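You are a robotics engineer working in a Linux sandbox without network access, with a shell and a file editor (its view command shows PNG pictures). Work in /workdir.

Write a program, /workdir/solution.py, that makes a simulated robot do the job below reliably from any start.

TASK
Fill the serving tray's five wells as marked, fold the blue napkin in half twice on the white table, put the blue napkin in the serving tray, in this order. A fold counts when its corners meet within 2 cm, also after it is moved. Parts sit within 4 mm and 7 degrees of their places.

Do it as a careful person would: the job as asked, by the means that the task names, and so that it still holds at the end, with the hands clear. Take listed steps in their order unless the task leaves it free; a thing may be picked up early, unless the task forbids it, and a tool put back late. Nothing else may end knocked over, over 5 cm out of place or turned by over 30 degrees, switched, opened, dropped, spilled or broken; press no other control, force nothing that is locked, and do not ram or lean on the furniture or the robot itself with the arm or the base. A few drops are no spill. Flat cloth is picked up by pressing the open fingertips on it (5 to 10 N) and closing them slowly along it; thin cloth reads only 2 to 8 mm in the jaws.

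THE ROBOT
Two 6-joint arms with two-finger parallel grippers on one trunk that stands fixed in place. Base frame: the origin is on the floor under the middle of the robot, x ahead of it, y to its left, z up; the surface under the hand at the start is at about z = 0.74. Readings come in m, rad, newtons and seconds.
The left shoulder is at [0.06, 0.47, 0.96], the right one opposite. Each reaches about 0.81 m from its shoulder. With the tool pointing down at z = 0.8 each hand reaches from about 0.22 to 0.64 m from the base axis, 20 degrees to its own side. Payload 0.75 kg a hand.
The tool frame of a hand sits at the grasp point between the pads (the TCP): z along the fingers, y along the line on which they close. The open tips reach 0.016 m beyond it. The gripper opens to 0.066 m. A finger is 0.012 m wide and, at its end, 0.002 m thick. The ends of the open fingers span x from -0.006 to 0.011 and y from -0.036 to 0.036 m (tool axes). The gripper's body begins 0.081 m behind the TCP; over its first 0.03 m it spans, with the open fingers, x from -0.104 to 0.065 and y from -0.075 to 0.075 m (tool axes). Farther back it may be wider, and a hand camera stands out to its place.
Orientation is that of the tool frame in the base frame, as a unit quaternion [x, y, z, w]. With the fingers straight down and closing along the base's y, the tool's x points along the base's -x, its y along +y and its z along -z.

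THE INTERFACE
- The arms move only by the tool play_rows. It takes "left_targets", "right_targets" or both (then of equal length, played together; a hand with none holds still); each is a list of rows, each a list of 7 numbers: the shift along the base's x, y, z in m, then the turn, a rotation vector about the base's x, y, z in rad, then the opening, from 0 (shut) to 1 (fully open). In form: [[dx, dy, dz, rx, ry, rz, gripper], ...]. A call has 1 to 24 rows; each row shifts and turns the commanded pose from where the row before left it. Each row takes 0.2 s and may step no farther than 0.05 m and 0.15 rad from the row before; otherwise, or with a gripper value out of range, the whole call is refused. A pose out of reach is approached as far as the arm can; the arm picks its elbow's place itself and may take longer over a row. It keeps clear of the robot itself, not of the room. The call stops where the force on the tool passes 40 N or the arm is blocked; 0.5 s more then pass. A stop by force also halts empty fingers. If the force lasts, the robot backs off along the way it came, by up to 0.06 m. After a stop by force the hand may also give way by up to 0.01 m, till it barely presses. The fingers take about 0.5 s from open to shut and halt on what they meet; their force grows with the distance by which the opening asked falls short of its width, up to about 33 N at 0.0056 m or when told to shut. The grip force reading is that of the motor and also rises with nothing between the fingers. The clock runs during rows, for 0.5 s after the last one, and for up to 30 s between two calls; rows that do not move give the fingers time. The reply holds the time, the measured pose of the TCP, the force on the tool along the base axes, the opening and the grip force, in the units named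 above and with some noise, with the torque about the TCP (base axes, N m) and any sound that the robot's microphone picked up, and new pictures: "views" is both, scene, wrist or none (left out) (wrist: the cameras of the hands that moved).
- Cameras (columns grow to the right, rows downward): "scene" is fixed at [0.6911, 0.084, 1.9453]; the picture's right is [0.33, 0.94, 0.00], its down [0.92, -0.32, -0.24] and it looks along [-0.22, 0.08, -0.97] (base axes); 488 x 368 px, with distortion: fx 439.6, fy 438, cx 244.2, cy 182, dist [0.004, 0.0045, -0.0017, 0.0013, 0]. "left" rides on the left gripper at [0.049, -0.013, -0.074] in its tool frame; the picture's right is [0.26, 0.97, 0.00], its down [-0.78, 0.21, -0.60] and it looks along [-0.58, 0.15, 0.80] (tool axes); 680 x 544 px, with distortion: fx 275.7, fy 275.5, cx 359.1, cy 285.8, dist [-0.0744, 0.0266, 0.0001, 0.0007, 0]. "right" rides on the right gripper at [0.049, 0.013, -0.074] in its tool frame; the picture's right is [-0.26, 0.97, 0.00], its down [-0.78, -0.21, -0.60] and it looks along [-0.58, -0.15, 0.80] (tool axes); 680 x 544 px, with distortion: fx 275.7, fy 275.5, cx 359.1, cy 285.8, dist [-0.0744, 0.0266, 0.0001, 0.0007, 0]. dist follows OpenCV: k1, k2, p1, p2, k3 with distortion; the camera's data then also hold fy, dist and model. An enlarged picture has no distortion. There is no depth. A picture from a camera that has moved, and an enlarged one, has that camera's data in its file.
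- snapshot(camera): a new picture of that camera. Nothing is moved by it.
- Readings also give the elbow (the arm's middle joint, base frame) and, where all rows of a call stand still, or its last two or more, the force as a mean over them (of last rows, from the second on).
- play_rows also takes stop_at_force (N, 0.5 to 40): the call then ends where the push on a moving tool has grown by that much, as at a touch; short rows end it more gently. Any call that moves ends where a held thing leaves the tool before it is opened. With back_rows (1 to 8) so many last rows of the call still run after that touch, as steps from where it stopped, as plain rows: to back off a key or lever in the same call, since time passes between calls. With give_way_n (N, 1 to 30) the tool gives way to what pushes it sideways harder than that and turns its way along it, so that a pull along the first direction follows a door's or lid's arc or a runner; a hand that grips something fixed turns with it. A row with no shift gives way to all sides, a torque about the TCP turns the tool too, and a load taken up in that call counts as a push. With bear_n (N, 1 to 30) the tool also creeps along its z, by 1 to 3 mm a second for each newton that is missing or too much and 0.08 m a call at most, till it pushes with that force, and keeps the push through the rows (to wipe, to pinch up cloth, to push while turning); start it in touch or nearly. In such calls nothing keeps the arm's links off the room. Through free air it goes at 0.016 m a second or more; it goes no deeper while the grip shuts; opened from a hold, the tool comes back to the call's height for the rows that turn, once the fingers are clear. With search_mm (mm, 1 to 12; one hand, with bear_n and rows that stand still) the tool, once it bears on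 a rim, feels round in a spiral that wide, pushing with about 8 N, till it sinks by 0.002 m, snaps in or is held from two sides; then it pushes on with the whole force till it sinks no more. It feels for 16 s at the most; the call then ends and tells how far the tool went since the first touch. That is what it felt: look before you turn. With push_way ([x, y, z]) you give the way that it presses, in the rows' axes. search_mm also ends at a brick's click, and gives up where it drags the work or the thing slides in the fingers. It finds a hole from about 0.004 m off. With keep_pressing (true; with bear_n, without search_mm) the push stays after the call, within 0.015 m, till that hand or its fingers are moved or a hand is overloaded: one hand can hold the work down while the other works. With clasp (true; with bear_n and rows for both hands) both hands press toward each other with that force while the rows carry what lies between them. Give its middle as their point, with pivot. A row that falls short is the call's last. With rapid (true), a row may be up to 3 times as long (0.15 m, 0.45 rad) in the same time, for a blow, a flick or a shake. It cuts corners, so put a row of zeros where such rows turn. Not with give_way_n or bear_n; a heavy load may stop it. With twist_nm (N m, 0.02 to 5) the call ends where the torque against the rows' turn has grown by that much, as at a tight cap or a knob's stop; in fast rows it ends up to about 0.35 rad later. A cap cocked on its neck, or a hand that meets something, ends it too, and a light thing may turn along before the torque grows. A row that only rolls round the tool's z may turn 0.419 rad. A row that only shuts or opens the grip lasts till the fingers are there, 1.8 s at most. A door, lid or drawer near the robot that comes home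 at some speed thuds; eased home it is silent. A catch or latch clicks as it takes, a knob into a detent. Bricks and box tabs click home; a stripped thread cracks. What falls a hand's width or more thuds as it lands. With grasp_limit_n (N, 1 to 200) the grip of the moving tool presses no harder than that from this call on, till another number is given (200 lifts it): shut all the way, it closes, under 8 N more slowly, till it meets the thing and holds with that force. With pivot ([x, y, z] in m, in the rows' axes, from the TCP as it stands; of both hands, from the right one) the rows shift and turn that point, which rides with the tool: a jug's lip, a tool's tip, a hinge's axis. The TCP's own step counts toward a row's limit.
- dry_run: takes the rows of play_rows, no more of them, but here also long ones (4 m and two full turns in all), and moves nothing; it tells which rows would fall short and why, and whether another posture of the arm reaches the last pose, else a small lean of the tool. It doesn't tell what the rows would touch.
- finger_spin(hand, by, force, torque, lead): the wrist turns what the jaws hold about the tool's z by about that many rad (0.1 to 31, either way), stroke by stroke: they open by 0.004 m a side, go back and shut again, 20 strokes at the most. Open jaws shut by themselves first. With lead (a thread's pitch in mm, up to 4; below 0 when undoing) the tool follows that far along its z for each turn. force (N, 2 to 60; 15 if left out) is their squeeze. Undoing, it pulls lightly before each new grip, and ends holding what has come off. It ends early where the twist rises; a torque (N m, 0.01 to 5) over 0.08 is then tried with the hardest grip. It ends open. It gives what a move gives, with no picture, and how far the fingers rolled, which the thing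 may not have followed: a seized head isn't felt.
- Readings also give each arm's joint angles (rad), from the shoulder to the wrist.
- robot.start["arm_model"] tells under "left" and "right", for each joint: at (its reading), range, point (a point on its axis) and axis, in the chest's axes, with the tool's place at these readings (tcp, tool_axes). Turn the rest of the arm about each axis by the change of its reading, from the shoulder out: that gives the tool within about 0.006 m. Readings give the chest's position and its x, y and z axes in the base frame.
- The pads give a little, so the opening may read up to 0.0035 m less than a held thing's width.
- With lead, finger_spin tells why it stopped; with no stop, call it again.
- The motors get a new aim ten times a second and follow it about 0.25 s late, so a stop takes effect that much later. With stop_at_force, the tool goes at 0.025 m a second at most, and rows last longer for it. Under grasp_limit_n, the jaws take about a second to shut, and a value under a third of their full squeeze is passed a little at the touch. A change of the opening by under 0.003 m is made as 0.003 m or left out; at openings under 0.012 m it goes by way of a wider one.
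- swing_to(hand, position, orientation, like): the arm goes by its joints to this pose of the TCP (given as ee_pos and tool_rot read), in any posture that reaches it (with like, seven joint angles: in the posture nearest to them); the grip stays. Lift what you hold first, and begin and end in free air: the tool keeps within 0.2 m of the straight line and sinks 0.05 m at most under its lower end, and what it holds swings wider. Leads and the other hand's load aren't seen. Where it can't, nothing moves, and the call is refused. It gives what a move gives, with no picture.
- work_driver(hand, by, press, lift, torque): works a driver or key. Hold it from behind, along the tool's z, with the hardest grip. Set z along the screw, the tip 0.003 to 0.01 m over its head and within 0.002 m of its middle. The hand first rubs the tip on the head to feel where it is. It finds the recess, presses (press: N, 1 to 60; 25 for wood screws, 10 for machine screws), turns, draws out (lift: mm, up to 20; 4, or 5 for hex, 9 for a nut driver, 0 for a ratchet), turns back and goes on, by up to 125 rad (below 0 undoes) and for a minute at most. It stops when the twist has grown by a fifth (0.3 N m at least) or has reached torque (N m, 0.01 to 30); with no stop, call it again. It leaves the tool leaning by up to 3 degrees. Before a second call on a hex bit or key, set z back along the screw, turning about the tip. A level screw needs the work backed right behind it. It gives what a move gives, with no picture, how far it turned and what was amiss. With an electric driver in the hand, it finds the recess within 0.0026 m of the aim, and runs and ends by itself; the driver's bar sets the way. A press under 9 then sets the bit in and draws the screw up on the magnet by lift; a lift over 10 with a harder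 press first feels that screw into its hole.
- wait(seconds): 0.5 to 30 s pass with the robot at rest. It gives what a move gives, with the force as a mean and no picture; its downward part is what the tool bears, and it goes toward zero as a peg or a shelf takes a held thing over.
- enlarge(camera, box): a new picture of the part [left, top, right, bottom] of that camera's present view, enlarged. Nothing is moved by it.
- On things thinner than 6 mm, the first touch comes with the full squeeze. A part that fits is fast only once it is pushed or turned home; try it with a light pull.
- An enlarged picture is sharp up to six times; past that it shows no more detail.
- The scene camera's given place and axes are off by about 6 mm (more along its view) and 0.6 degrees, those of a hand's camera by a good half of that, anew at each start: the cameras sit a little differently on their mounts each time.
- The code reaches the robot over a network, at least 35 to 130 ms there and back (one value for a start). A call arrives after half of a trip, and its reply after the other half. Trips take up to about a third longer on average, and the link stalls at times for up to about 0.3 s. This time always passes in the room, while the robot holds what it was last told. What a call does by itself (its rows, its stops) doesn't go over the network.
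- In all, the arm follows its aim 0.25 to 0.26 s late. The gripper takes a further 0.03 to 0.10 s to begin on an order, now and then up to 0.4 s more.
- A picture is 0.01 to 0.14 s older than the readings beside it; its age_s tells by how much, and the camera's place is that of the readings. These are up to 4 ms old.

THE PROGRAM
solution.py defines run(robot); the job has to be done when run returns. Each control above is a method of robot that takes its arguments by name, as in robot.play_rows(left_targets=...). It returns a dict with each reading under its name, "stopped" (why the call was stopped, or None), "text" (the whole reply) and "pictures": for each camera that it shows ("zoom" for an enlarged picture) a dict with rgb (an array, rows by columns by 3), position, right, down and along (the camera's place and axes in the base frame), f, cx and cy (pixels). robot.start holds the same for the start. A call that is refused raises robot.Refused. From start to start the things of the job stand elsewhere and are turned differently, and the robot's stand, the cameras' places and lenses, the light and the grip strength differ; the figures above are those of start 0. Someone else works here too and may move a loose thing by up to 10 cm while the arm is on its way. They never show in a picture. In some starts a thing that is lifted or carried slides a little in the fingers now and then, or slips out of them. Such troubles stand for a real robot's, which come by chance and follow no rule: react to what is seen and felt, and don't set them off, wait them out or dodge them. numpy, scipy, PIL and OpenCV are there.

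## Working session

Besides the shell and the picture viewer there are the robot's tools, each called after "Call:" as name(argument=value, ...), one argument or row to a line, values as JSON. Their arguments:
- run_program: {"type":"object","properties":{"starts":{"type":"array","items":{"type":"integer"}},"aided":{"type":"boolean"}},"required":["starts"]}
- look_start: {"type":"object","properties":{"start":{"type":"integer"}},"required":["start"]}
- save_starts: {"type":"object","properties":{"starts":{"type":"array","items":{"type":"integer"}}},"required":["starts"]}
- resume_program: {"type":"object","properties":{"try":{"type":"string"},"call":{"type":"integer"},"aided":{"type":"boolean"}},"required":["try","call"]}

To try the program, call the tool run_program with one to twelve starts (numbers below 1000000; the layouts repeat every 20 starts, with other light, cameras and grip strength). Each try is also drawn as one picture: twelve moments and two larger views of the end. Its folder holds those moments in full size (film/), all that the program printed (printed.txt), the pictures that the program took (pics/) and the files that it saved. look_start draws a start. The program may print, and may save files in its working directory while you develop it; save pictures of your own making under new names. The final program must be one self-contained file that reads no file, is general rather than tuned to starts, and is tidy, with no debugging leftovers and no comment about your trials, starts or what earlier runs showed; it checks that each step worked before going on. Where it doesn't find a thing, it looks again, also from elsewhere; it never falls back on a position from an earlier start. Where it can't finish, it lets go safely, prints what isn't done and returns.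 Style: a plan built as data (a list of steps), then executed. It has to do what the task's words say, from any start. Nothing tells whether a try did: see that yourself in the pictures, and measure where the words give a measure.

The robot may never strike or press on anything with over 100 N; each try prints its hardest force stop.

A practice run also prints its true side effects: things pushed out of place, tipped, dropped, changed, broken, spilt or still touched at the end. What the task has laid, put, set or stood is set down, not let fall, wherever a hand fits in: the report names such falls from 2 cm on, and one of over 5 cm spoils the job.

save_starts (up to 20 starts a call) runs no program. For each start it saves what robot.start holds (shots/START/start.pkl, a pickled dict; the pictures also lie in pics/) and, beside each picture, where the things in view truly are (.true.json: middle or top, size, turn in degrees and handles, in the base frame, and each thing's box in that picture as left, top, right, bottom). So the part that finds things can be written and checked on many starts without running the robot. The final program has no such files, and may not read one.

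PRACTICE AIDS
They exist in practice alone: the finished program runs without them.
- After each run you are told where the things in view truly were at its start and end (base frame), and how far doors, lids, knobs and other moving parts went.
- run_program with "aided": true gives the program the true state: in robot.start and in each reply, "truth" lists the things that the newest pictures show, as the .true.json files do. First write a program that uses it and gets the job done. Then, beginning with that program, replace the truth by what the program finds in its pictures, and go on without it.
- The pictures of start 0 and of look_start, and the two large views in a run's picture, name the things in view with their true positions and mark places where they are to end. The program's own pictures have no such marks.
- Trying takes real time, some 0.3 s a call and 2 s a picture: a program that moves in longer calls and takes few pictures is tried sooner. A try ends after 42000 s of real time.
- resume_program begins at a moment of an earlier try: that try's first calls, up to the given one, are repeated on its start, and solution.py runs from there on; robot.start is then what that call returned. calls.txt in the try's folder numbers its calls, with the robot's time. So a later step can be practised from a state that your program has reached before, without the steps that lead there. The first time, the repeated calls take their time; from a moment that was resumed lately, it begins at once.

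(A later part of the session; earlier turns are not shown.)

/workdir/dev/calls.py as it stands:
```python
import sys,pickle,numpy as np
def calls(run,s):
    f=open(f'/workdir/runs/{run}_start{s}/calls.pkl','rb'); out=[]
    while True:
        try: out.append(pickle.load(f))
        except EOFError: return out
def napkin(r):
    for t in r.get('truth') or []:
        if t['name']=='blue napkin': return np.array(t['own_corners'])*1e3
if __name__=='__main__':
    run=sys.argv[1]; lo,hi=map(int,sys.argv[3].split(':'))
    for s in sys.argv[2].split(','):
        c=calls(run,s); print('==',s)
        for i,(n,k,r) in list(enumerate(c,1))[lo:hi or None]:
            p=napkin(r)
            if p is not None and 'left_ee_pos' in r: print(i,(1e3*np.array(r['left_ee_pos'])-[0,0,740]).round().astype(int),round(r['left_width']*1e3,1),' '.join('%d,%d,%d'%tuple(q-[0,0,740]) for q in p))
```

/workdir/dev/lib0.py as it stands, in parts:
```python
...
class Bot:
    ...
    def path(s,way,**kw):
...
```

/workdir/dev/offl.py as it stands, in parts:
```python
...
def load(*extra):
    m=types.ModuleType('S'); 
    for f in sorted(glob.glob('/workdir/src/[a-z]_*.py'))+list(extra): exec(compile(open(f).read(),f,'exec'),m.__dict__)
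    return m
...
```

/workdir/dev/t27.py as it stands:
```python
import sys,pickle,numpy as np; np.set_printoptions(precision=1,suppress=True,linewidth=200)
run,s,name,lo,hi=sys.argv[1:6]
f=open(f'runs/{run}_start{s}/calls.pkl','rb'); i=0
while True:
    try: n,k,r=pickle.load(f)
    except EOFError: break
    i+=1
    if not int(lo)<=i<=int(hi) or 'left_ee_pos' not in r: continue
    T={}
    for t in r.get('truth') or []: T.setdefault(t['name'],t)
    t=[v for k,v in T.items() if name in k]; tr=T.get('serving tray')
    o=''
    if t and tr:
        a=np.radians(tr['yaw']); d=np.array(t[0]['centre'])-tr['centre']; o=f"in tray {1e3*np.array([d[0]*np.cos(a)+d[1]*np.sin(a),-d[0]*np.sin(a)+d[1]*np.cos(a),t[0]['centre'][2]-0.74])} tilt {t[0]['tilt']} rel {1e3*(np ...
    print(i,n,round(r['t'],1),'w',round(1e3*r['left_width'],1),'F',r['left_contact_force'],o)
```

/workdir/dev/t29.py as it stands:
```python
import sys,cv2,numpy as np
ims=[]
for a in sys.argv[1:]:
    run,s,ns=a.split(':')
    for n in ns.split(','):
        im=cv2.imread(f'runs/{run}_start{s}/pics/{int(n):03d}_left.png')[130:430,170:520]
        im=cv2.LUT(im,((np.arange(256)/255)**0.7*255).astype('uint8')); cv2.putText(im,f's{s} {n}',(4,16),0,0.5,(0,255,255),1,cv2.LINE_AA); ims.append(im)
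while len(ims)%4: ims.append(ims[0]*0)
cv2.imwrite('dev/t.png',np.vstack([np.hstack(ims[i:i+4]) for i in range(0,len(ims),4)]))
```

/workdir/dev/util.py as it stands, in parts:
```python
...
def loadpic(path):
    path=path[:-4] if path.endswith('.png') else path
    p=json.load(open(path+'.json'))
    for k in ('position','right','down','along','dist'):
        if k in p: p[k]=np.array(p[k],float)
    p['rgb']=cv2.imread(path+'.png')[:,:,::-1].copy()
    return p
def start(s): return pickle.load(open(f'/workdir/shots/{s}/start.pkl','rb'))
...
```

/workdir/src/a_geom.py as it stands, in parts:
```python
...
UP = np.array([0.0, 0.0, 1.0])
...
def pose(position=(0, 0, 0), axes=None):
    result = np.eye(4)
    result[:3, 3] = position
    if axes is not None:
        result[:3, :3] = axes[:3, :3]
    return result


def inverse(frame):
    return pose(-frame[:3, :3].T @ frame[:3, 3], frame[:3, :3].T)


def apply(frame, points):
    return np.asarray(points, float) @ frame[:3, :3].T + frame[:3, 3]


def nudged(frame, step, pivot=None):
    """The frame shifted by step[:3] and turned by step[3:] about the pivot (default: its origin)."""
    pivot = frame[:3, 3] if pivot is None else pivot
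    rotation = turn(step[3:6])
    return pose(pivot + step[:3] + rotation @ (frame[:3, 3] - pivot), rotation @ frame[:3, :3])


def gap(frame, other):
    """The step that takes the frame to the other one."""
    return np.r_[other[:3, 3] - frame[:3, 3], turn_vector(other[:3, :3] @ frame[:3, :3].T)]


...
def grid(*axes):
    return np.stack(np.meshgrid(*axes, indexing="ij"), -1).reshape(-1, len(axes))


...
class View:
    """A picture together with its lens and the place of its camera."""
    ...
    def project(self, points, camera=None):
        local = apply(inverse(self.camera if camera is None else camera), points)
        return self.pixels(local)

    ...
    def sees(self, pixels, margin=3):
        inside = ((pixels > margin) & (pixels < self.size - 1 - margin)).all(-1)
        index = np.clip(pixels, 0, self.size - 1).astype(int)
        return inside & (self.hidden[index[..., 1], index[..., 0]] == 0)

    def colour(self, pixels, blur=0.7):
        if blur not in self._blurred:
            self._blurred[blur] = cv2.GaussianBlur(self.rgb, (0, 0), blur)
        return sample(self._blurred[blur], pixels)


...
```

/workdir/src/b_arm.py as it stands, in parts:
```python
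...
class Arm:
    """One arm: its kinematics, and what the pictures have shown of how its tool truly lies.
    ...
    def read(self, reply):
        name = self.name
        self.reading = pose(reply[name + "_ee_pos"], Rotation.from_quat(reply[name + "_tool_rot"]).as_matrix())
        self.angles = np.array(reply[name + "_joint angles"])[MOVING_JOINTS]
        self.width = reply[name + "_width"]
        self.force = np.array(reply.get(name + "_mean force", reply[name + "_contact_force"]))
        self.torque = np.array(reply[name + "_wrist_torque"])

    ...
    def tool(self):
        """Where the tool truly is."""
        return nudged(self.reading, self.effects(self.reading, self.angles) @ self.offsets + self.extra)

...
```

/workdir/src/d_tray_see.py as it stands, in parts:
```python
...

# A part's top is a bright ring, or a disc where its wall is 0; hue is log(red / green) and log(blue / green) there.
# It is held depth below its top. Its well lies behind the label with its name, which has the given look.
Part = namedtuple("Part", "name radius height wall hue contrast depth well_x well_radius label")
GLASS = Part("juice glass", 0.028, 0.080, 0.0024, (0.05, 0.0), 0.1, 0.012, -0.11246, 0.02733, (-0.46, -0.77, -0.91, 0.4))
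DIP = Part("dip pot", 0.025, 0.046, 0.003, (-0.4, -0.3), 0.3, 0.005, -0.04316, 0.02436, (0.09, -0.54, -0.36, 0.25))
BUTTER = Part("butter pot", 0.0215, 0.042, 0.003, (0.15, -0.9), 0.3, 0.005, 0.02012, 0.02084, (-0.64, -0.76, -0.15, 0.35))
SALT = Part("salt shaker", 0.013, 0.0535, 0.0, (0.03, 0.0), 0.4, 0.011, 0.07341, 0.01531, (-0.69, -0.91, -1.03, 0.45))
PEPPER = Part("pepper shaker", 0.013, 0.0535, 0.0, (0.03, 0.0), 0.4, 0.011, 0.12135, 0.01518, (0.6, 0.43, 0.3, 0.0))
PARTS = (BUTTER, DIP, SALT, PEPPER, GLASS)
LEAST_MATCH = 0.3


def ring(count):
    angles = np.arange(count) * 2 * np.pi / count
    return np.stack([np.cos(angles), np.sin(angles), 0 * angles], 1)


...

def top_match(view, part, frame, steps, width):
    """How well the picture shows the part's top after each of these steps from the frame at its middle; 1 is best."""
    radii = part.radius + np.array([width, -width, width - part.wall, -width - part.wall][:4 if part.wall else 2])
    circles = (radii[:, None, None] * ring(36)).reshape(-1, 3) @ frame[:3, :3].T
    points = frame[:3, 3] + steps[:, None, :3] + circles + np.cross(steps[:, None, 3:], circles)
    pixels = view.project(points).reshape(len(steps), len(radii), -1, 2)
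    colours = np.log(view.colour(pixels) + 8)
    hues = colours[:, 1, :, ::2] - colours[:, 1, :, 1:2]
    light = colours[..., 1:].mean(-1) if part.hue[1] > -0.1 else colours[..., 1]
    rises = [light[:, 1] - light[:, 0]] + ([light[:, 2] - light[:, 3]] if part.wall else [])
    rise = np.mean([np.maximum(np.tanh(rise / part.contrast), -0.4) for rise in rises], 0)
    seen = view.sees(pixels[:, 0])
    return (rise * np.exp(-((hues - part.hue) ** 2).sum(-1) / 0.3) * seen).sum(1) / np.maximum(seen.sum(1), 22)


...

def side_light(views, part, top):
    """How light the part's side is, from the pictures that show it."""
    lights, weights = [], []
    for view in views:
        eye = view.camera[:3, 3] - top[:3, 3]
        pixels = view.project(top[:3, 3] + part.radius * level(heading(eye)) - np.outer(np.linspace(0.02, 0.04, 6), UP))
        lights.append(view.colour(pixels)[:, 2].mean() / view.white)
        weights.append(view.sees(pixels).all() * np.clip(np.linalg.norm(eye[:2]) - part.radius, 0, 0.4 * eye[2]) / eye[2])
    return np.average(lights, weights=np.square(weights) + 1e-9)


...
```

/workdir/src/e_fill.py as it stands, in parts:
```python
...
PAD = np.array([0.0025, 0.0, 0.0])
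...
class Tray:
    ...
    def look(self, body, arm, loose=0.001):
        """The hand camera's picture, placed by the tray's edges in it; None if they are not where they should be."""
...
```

```bash
cd /workdir && python3 dev/t27.py 027 23 butter 8 14; python3 dev/t27.py 027 39 salt 42 50;  python3 dev/t27.py 027 30 butter 8 14; grep foot runs/027_start30/log.txt | head -3; python3 dev/t29.py 027:23:11,12,14,15 027:30:11,12,14,15
```

```text
8 play_rows 22.5 w 66.0 F [0.7, -0.2, 3.4] in tray [ -61.2 -104.9   27. ] tilt 0 rel [ -0.8   1.7 -14.2]
9 play_rows 23.7 w 39.6 F [1.5, -0.5, 4.4] in tray [ -60.2 -105.2   27. ] tilt 1 rel [ -0.8   0.4 -13.9]
10 play_rows 28.9 w 40.0 F [2.8, 0.4, 2.8] in tray [ 24.4 127.8  71. ] tilt 13 rel [  2.   -1.3 -20.8]
11 play_rows 30.2 w 40.0 F [-28.7, 4.7, 6.2] in tray [ 18.7 120.9  73. ] tilt 2 rel [-11.1   2.7 -35.3]
12 play_rows 31.3 w 40.0 F [-8.1, 1.1, 6.6] in tray [ 20.5 128.7  73. ] tilt 4 rel [ -2.3   1.6 -22. ]
13 play_rows 32.0 w 40.0 F [-25.4, 2.6, 10.6] in tray [ 20.9 130.6  92. ] tilt 5 rel [ -3.4   2.3 -21.5]
14 play_rows 33.4 w 40.0 F [15.1, -2.2, -3.7] in tray [ 23.1 131.2  82. ] tilt 5 rel [  0.2   1.5 -17. ]
42 play_rows 84.2 w 25.6 F [8.9, -1.7, -4.9] in tray [ 75.3 128.5  70. ] tilt 11 rel [  0.6  -1.1 -16.2]
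43 play_rows 85.7 w 25.6 F [1.9, 1.5, 2.8] in tray [ 74.9 129.5  61. ] tilt 11 rel [  0.2  -1.3 -16.4]
44 play_rows 87.0 w 25.6 F [0.3, -0.5, -5.7] in tray [ 71.8 129.4  77. ] tilt 1 rel [ -2.1  -4.  -17.3]
45 play_rows 88.2 w 25.6 F [-2.1, -0.6, 2.5] in tray [ 73.  128.8  74. ] tilt 1 rel [ -1.4  -4.4 -16.4]
46 play_rows 89.3 w 25.6 F [2.0, -0.4, 2.4] in tray [ 73.  128.8  68. ] tilt 1 rel [ -1.8  -4.3 -17.3]
47 play_rows 91.3 w 25.6 F [1.9, -0.1, 3.1] in tray [ 73.  128.8  54. ] tilt 1 rel [ -1.5  -4.6 -16.6]
48 play_rows 92.7 w 25.6 F [2.7, 0.3, 3.0] in tray [ 73.  128.8  47. ] tilt 1 rel [ -1.3  -4.8 -16.8]
49 play_rows 94.0 w 33.6 F [1.9, 0.6, 2.9] in tray [ 73.  128.8  45. ] tilt 0 rel [ -1.2  -4.8 -18.3]
50 play_rows 95.6 w 33.6 F [-0.8, 0.3, -4.2] in tray [ 73.  128.8  45. ] tilt 0 rel [  0.2  -5.  -63.1]
8 play_rows 23.1 w 66.0 F [1.5, -1.6, 2.9] in tray [ -58.6 -104.5   27. ] tilt 0 rel [ -2.1  -3.5 -20. ]
9 play_rows 24.3 w 40.2 F [1.7, -0.4, 3.4] in tray [ -58.6 -104.5   27. ] tilt 0 rel [ -2.2  -3.6 -19.6]
10 play_rows 28.4 w 39.6 F [2.4, -0.4, 2.6] in tray [ 21.4 130.3  79. ] tilt 1 rel [  2.2  -2.5 -15. ]
11 play_rows 29.8 w 39.6 F [16.0, 0.8, -3.7] in tray [ 22.  127.4  64. ] tilt 11 rel [  3.9  -4.9 -14.8]
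12 play_rows 30.9 w 39.6 F [15.4, 0.8, -4.0] in tray [ 23.2 126.6  64. ] tilt 12 rel [  4.   -4.4 -14.9]
13 play_rows 32.1 w 39.6 F [3.1, -0.5, 1.0] in tray [ 22.  127.4  60. ] tilt 12 rel [  4.4  -5.1 -14.6]
14 play_rows 33.4 w 39.6 F [-11.6, -1.1, 0.2] in tray [ 22.6 129.5  62. ] tilt 11 rel [  3.3  -4.5 -14.4]
    foot butter pot [-5.6  5.3 22.8] match 0.16 0.58 [ -1.8   0.8  -3.2  76.8 173.6   0.7]
    foot butter pot [-1.3  0.6  7.2] match 0.57 0.58 [ 0.   0.  -0.3 -0.1 -0.2  0. ]
    foot butter pot [-0.2 -1.   7.1] match 0.58 0.58 [ 0.   0.  -1.5 21.4 48.7 -0.3]
```

View /workdir/dev/t.png

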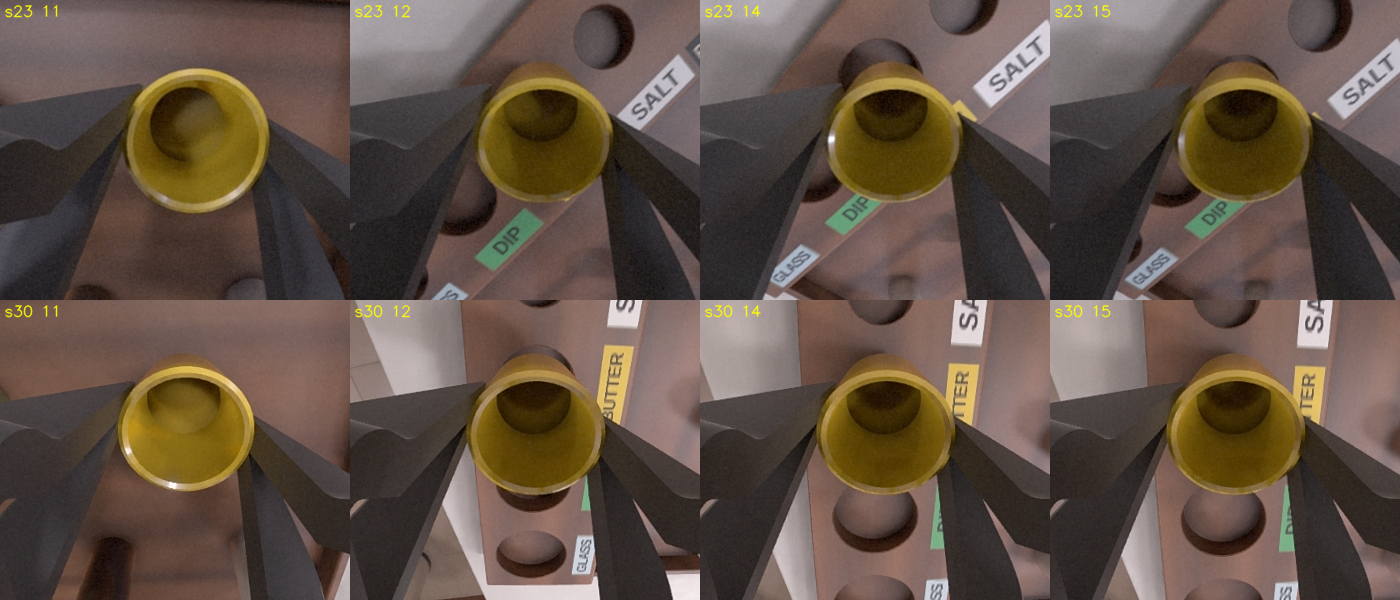

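```bash
cd /workdir && cat > dev/t30.py <<'E'
"""held-part matcher on recorded pictures"""
import sys,glob,re,pickle,json; sys.path.insert(0,'dev')
exec(''.join(open(f).read() for f in sorted(glob.glob('src/[a-y]_*.py'))))
def note(*a): pass
np.set_printoptions(precision=1,suppress=True,linewidth=200)
from util import loadpic,start
from calls import calls
HOLES={SALT:6,PEPPER:3}
def close_match(view, part, frame, steps):
    if part.wall:
        radii = part.radius + np.array([0.0005, -0.0005, 0.0005 - part.wall, -0.0005 - part.wall])
    else:
        radii = np.array([0.0055, 0.0035, 0.0075])
    circles = (radii[:, None, None] * ring(48)).reshape(-1, 3) @ frame[:3, :3].T
    points = frame[:3, 3] + steps[:, None, :3] + circles + np.cross(steps[:, None, 3:], circles)
    pixels = view.project(points).reshape(len(steps), len(radii), -1, 2)
    colours = np.log(view.colour(pixels) + 8)
    if part.wall:
        return np.tanh(np.linalg.norm(colours[:, ::2] - colours[:, 1::2], axis=-1) / 0.2).mean((1, 2))
    light = colours.mean(-1)
    dark = np.tanh((np.minimum(light[:, 1], light[:, 2]) - light[:, 0]) / 0.25)
    dark = np.maximum(dark - np.maximum(np.roll(dark, 3, 1), np.roll(dark, -3, 1)).clip(0), 0)
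    return dark.reshape(len(steps), HOLES[part], -1).mean(1).max(1)
def search(view,part,frame,ways,reach):
    for spacing in (0.001,0.0003):
        o=spacing*np.arange(-round(reach/spacing),round(reach/spacing)+1); steps=grid(*[o]*len(ways))@ways
        sc=close_match(view,part,frame,steps); frame,reach=nudged(frame,steps[sc.argmax()]),spacing
    return frame,sc.max()
run=sys.argv[1]
for d in sorted(glob.glob(f'runs/{run}_start*')):
    s=d.split('start')[-1]
    if len(sys.argv)>2 and s not in sys.argv[2].split(','): continue
    C=calls(run,s); arm=Arm('left',start(0)); files=sorted(glob.glob(d+'/pics/*_left.png')); pos=np.array([json.load(open(f[:-4]+'.json'))['position'] for f in files])
    first=True; last=0; held=None; parts=iter(PARTS)
    marks={}; call=0
    for l in open(d+'/log.txt'):
        m=re.match(r'\[(\d+)\]',l)
        if m: call=int(m.group(1))
        if l.startswith('PART'): part=[p for p in PARTS if p.name in l][0]
        if m and 'part' in globals(): marks[call]=part
    for i,(n,k,r) in enumerate(C,1):
        if k.get('views')!='wrist': continue
        arm.read(r); cam=(arm.reading@arm.mount)[:3,3]
        if first: nominal=arm.mount
        cam=(arm.reading@nominal)[:3,3]; j=last+np.argmax(np.linalg.norm(pos[last:]-cam,axis=1)<0.0012); last=j+1; pic=loadpic(files[j])
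        if first: arm.mount=inverse(arm.reading)@View(pic).camera; nominal=arm.mount; arm.mount_share=0.5; first=False
        view=arm.view(pic); part=marks.get(i)
        if part is None or abs(arm.width-2*part.radius+0.001)>0.004 or arm.opening<0: held=None; continue
        if held is None:
            top=pose(apply(arm.tool,PAD)+UP*(part.depth-0.0015)); top,m=search(view,part,top,np.eye(6)[:2],0.007); held=inverse(arm.tool)@top
            print(f'\n{s} {part.name[:4]} ref{m:.2f}',end=' '); cnt=0; continue
        cnt+=1
        if cnt>4: continue
        top=arm.tool@held; across=arm.tool[:3,1]
        ways=np.array([[*np.cross(across,UP),0,0,0],[*UP,0,0,0],[0,0,0,*(25*across)]]) if part.wall else np.eye(6)[:2]
        near,m0=search(view,part,top,np.eye(6)[:2],0.0)
        best,m=search(view,part,top,ways,0.009); g=gap(top,best)
        print(f'| {m0:.2f} {m:.2f} {1e3*g[:3]@np.cross(across,UP):.0f},{1e3*g[2]:.0f},{np.degrees(g[3:]@across):.0f}',end=' ')
E
time python3 dev/t30.py 027
```

```text
20 butt ref0.87 | 0.87 0.96 -0,3,-3 | 0.87 0.97 -0,3,-3 | 0.87 0.97 -0,3,-3 | 0.86 0.96 -1,3,-9 
20 dip  ref0.97 | 0.96 0.97 -0,1,2 | 0.96 0.96 -0,1,2 | 0.95 0.95 -0,1,2 | 0.96 0.96 -0,1,2 
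20 salt ref0.98 | 0.99 0.99 0,0,0 | 0.99 0.99 0,0,0 | 0.99 0.99 0,0,0 | 0.99 0.99 0,0,0 
20 pepp ref0.96 | 0.94 0.94 0,0,0 | 0.95 0.95 0,0,0 | 0.94 0.94 0,0,0 | 0.94 0.94 0,0,0 
20 juic ref0.73 | 0.61 0.66 0,1,-3 | 0.67 0.68 -0,1,0 | 0.67 0.69 -0,1,-0 | 0.54 0.72 -4,0,-11 
20 juic ref0.52 
21 butt ref1.00 | 0.99 0.99 0,0,2 | 0.99 0.99 -0,1,-1 | 0.99 1.00 0,0,-1 | 0.99 1.00 0,-0,-3 
21 dip  ref0.97 
21 dip  ref0.89 
21 dip  ref0.87 
21 dip  ref0.88 
22 butt ref0.98 | 0.96 1.00 0,2,-1 | 0.97 1.00 0,3,-2 | 0.97 1.00 0,2,-1 | 0.97 1.00 0,2,-1 
22 dip  ref0.96 | 0.97 0.99 -0,1,-1 | 0.97 0.98 -0,1,-1 | 0.97 0.98 -0,1,-1 | 0.97 0.98 0,1,-0 
22 salt ref0.35 
22 salt ref0.90 
22 salt ref0.89 
22 salt ref0.37 
23 butt ref1.00 | 0.80 0.98 2,-6,11 | 0.79 0.98 2,-5,11 | 0.78 0.97 3,-6,11 | 0.77 0.98 2,-6,11 
24 butt ref1.00 | 0.99 0.99 -0,0,2 | 0.99 0.99 -0,0,1 | 0.99 0.99 -0,0,1 | 0.99 0.99 0,0,1 
24 dip  ref0.98 | 0.98 0.99 -0,1,2 | 0.98 0.99 0,0,1 | 0.99 0.99 0,0,2 | 0.98 0.99 0,0,2 
24 salt ref1.00 | 0.99 0.99 0,0,0 | 1.00 1.00 0,0,0 | 0.97 0.97 0,0,0 | 1.00 1.00 0,0,0 
24 pepp ref0.99 | 0.99 0.99 -0,0,0 | 0.99 0.99 0,0,0 | 0.99 0.99 0,0,0 | 0.99 0.99 0,0,0 
25 butt ref0.98 | 0.99 0.99 1,-2,-1 | 0.99 0.99 1,-1,1 | 0.99 0.99 1,-1,-0 | 0.99 0.99 1,-1,0 
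25 dip  ref0.98 | 0.97 0.99 -0,0,-1 | 0.97 0.99 -0,0,-1 | 0.97 0.99 -0,0,-1 | 0.96 0.98 -0,0,-1 
25 salt ref0.97 | 0.99 0.99 0,0,0 | 1.00 1.00 0,0,0 | 1.00 1.00 0,0,0 | 1.00 1.00 0,0,0 
25 pepp ref0.95 | 0.96 0.96 0,0,0 | 0.97 0.97 0,0,0 | 0.98 0.98 0,0,0 | 0.97 0.97 0,0,0 
27 butt ref0.99 | 0.98 0.99 0,-0,1 | 0.98 0.99 0,-0,1 | 0.97 0.99 1,-1,1 | 0.98 0.99 0,-0,2 
27 dip  ref0.98 | 0.98 0.98 -0,1,1 | 0.97 0.98 0,1,0 | 0.97 0.98 -1,2,2 | 0.97 0.98 -0,1,1 
27 salt ref1.00 | 0.99 0.99 -0,0,0 | 0.99 0.99 -0,0,0 | 0.99 0.99 -0,0,0 | 0.99 0.99 -0,0,0 
30 butt ref1.00 | 0.99 1.00 1,0,1 | 0.98 0.99 1,0,1 | 0.98 0.99 1,0,1 | 0.98 0.99 1,0,-0 
33 butt ref0.99 | 0.97 0.98 1,-2,-1 | 0.96 0.97 1,-2,-1 | 0.97 0.98 1,-2,-1 | 0.97 0.98 1,-1,1 
33 dip  ref0.83 | 0.91 0.93 -5,1,-2 | 0.87 0.93 -4,1,-2 | 0.90 0.93 -3,0,-3 | 0.90 0.94 -4,1,-2 
33 salt ref0.97 | 1.00 1.00 0,0,0 | 0.99 0.99 0,0,0 | 0.99 0.99 -0,0,0 | 0.95 0.95 -0,0,0 
33 salt ref0.50 | 0.49 0.57 8,0,0 | 0.50 0.50 0,0,0 | 0.50 0.60 3,0,0 | 0.49 0.50 2,0,0 
34 butt ref0.99 | 0.97 0.98 -1,1,-0 | 0.99 0.99 -1,1,0 | 0.98 0.98 -0,0,-0 | 0.93 0.98 -1,0,-5 
38 butt ref1.00 | 0.99 0.99 -0,0,-1 | 0.99 0.99 0,0,-1 | 0.99 0.99 0,-0,-2 | 0.99 0.99 0,0,-0 
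39 butt ref0.97 | 0.97 0.99 0,-1,4 | 0.97 0.98 0,-1,4 | 0.96 0.99 0,-1,5 | 0.97 0.98 0,-1,5 
39 dip  ref0.94 | 0.92 0.95 -0,2,-1 | 0.92 0.95 -0,1,-1 | 0.92 0.94 -0,2,0 | 0.92 0.94 -0,1,0 
39 salt ref0.95 | 0.94 0.94 0,0,0 | 0.94 0.94 0,0,0 | 0.94 0.94 0,0,0 | 0.93 0.93 0,0,0 
39 pepp ref0.99 | 0.43 0.86 -2,0,0 | 0.43 0.93 -2,0,0 | 0.41 0.88 -2,0,0 | 0.49 0.79 -4,0,0 
39 juic ref0.68 | 0.61 0.69 -0,1,-6 | 0.58 0.66 -0,0,-1 | 0.68 0.74 -0,0,-2 | 0.57 0.68 -1,1,-3 
real	0m29.791s
user	0m26.753s
sys	0m3.372s
```

```bash
cd /workdir && python3 - <<'E'
import re
p='src/d_tray_see.py'; s=open(p).read()
a=s.index('def top_match'); b=s.index('def side_light')
s=s[:a]+'''def circle_colours(view, frame, steps, radii, count):
    """The log colours on circles round the frame's origin after each of the steps, and where the first is in view."""
    circles = (np.reshape(radii, (-1, 1, 1)) * ring(count)).reshape(-1, 3) @ frame[:3, :3].T
    points = frame[:3, 3] + steps[:, None, :3] + circles + np.cross(steps[:, None, 3:], circles)
    pixels = view.project(points).reshape(len(steps), len(radii), count, 2)
    return np.log(view.colour(pixels) + 8), view.sees(pixels[:, 0])


def top_match(view, part, frame, steps, width):
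    """How well the picture shows the part's top after each of these steps from the frame at its middle; 1 is best."""
    radii = part.radius + np.array([width, -width, width - part.wall, -width - part.wall][:4 if part.wall else 2])
    colours, seen = circle_colours(view, frame, steps, radii, 36)
    hues = colours[:, 1, :, ::2] - colours[:, 1, :, 1:2]
    light = colours[..., 1:].mean(-1) if part.hue[1] > -0.1 else colours[..., 1]
    rises = [light[:, 1] - light[:, 0]] + ([light[:, 2] - light[:, 3]] if part.wall else [])
    rise = np.mean([np.maximum(np.tanh(rise / part.contrast), -0.4) for rise in rises], 0)
    return (rise * np.exp(-((hues - part.hue) ** 2).sum(-1) / 0.3) * seen).sum(1) / np.maximum(seen.sum(1), 22)


def close_match(view, part, frame, steps, width):
    """The same from near by and against any background: by both edges of a rim, or by the holes in a cap."""
    if part.wall:
        radii = part.radius + 0.45 * np.array([width, -width] * 2) - [0, 0, part.wall, part.wall]
        colours, _ = circle_colours(view, frame, steps, radii, 48)
        return np.tanh(np.linalg.norm(colours[:, ::2] - colours[:, 1::2], axis=-1) / (2 * part.contrast)).mean((1, 2))
    colours, _ = circle_colours(view, frame @ pose(UP * CAP_RISE), steps, HOLE_RING + np.array([0, -0.002, 0.002]), 48)
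    light = colours.mean(-1)
    dark = np.tanh((light[:, 1:].min(1) - light[:, 0]) / 0.5)
    dark -= np.maximum(np.roll(dark, 3, 1), np.roll(dark, -3, 1)).clip(0)
    return dark.clip(0).reshape(len(steps), part.holes, -1).mean(1).max(1)


def refine_top(view, part, frame, ways, reach, match=top_match):
    """The frame of the part's top, sought up to reach along each of the ways (steps of length 1), and its match."""
    for spacing, width in ((0.0015 if match is top_match else 0.001, 0.0014), (0.0004, 0.001), (0.00015, 0.0008)):
        offsets = spacing * np.arange(-round(reach / spacing), round(reach / spacing) + 1)
        steps = grid(*[offsets] * len(ways)) @ ways
        scores = match(view, part, frame, steps, width)
        frame, reach = nudged(frame, steps[scores.argmax()]), spacing
    return frame, scores.max()


'''+s[b:]
s=s.replace('''# A part's top is a bright ring, or a disc where its wall is 0; hue is log(red / green) and log(blue / green) there.
# It is held depth below its top. Its well lies behind the label with its name, which has the given look.
Part = namedtuple("Part", "name radius height wall hue contrast depth well_x well_radius label")''','''# A part's top is a bright ring as wide as its wall, or a cap with holes; hue is log(red / green) and log(blue / green)
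# there. It is held depth below its top. Its well lies behind the label with its name, which has the given look.
Part = namedtuple("Part", "name radius height wall holes hue contrast depth well_x well_radius label")''')
s=s.replace('0.080, 0.0024, (','0.080, 0.0024, 0, (').replace('0.046, 0.003, (','0.046, 0.003, 0, (').replace('0.042, 0.003, (','0.042, 0.003, 0, (')
s=s.replace('"salt shaker", 0.013, 0.0535, 0.0, (','"salt shaker", 0.013, 0.0535, 0.0, 6, (').replace('"pepper shaker", 0.013, 0.0535, 0.0, (','"pepper shaker", 0.013, 0.0535, 0.0, 3, (')
s=s.replace('LEAST_MATCH = 0.3\n','HOLE_RING, CAP_RISE = 0.0055, 0.0012\nLEAST_MATCH = 0.3\n')
open(p,'w').write(s)

p='dev/t30.py'; s=open(p).read()
a=s.index('HOLES='); b=s.index('run=sys.argv')
s=s[:a]+'def search(view,part,frame,ways,reach): return refine_top(view,part,frame,ways,reach,close_match)\n'+s[b:]
s=s.replace("top=pose(apply(arm.tool,PAD)+UP*(part.depth-0.0015)); top,m=search(view,part,top,np.eye(6)[:2],0.007)","top=pose(apply(arm.tool,PAD)+UP*(part.depth-0.0015)); top,m=search(view,part,top,np.eye(6)[:3 if part.wall else 2],0.007)")
s=s.replace("near,m0=search(view,part,top,np.eye(6)[:2],0.0)","m0=close_match(view,part,top,np.zeros((1,6)),0.0008)[0]")
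open(p,'w').write(s)
E
time python3 dev/t30.py 027
```

```text
20 butt ref0.83 | 0.77 0.79 0,0,2 | 0.78 0.79 0,-0,2 | 0.79 0.80 0,-0,2 | 0.70 0.81 -1,-0,-6 
20 dip  ref0.71 | 0.73 0.74 0,0,2 | 0.71 0.72 0,0,2 | 0.71 0.72 0,0,2 | 0.72 0.73 0,0,2 
20 salt ref0.84 | 0.89 0.89 0,0,0 | 0.90 0.90 0,0,0 | 0.89 0.89 0,0,0 | 0.90 0.90 0,0,0 
20 pepp ref0.75 | 0.67 0.68 -0,0,0 | 0.71 0.71 0,0,0 | 0.74 0.74 0,0,0 | 0.73 0.73 0,0,0 
20 juic ref0.64 | 0.55 0.60 -0,2,-8 | 0.59 0.60 -0,-0,0 | 0.61 0.61 -0,0,-0 | 0.45 0.65 -4,-0,-10 
20 juic ref0.47 
21 butt ref0.84 | 0.77 0.81 0,-1,1 | 0.81 0.84 0,-1,-2 | 0.83 0.85 0,-1,-2 | 0.83 0.85 0,-0,-2 
21 dip  ref0.69 
21 dip  ref0.70 
21 dip  ref0.70 
21 dip  ref0.70 
22 butt ref0.93 | 0.88 0.88 0,0,-1 | 0.89 0.89 0,-0,-0 | 0.89 0.89 0,-0,-0 | 0.89 0.89 0,-0,-0 
22 dip  ref0.75 | 0.80 0.80 0,-0,0 | 0.79 0.79 0,-0,0 | 0.79 0.79 0,0,1 | 0.79 0.79 0,0,1 
22 salt ref0.57 
22 salt ref0.78 
22 salt ref0.80 
22 salt ref0.27 
23 butt ref0.86 | 0.34 0.72 2,-6,10 | 0.34 0.73 3,-7,11 | 0.34 0.72 3,-7,11 | 0.34 0.70 3,-7,12 
24 butt ref0.84 | 0.77 0.81 -0,0,2 | 0.76 0.80 -0,0,1 | 0.76 0.80 -0,0,1 | 0.78 0.80 -0,0,1 
24 dip  ref0.72 | 0.72 0.76 -0,1,2 | 0.72 0.76 -0,0,1 | 0.72 0.76 -0,0,1 | 0.73 0.77 -0,0,1 
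24 salt ref0.95 | 0.95 0.95 -0,0,0 | 0.93 0.94 0,0,0 | 0.94 0.94 0,0,0 | 0.96 0.96 0,0,0 
24 pepp ref0.86 | 0.87 0.87 -0,0,0 | 0.90 0.90 0,0,0 | 0.91 0.91 0,0,0 | 0.91 0.91 0,0,0 
25 butt ref0.75 | 0.78 0.78 0,-0,-1 | 0.78 0.78 0,-1,-1 | 0.78 0.79 0,-1,-1 | 0.79 0.80 0,-1,-1 
25 dip  ref0.77 | 0.75 0.77 0,0,1 | 0.76 0.79 0,0,1 | 0.75 0.77 0,0,1 | 0.75 0.77 0,0,1 
25 salt ref0.88 | 0.92 0.92 0,0,0 | 0.92 0.92 0,0,0 | 0.92 0.92 0,0,0 | 0.92 0.92 0,0,0 
25 pepp ref0.77 | 0.77 0.77 0,0,0 | 0.79 0.79 0,0,0 | 0.82 0.82 0,0,0 | 0.81 0.81 0,0,0 
27 butt ref0.80 | 0.79 0.83 0,-0,1 | 0.80 0.84 -0,0,2 | 0.79 0.84 0,-0,1 | 0.79 0.83 -0,0,2 
27 dip  ref0.72 | 0.77 0.78 -0,0,1 | 0.77 0.78 -0,1,1 | 0.76 0.79 -0,1,2 | 0.75 0.77 -0,0,1 
27 salt ref0.92 | 0.87 0.87 0,0,0 | 0.86 0.86 0,0,0 | 0.85 0.85 0,0,0 | 0.86 0.86 0,0,0 
30 butt ref0.88 | 0.43 0.81 1,2,1 | 0.46 0.75 1,2,2 | 0.47 0.75 1,2,2 | 0.46 0.76 1,2,2 
33 butt ref0.85 | 0.76 0.78 0,-0,0 | 0.76 0.77 0,-0,0 | 0.77 0.79 0,-0,0 | 0.78 0.80 0,-0,0 
33 dip  ref0.57 | 0.59 0.66 -2,-0,-2 | 0.58 0.67 -2,-0,-2 | 0.58 0.67 -2,-0,-2 | 0.57 0.66 -2,-0,-2 
33 salt ref0.83 | 0.94 0.94 0,0,0 | 0.88 0.88 0,0,0 | 0.88 0.88 0,0,0 | 0.85 0.87 0,0,0 
33 salt ref0.37 | 0.32 0.43 2,0,0 | 0.32 0.45 1,0,0 | 0.30 0.42 0,0,0 | 0.24 0.39 0,0,0 
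34 butt ref0.80 | 0.82 0.82 0,-0,-0 | 0.82 0.82 0,-0,-0 | 0.81 0.81 0,-0,-0 | 0.57 0.80 -1,0,-4 
38 butt ref0.88 | 0.80 0.81 0,-0,-1 | 0.81 0.82 0,-0,-1 | 0.82 0.82 0,-0,-1 | 0.82 0.83 0,-0,-1 
39 butt ref0.74 | 0.81 0.83 0,-0,2 | 0.78 0.80 0,-0,2 | 0.79 0.81 0,-0,2 | 0.79 0.80 0,-0,2 
39 dip  ref0.73 | 0.76 0.76 0,0,1 | 0.76 0.76 0,0,1 | 0.76 0.76 0,0,2 | 0.75 0.76 0,0,2 
39 salt ref0.72 | 0.65 0.67 0,0,0 | 0.67 0.67 0,0,0 | 0.68 0.68 0,0,0 | 0.67 0.67 0,0,0 
39 pepp ref0.89 | 0.26 0.57 -4,0,0 | 0.27 0.56 -4,0,0 | 0.28 0.64 -2,0,0 | 0.28 0.56 -4,0,0 
39 juic ref0.59 | 0.55 0.61 1,4,4 | 0.54 0.61 0,-0,-1 | 0.63 0.67 -0,-0,-2 | 0.48 0.62 -1,-0,-5 
real	0m37.083s
user	0m33.611s
sys	0m4.428s
```

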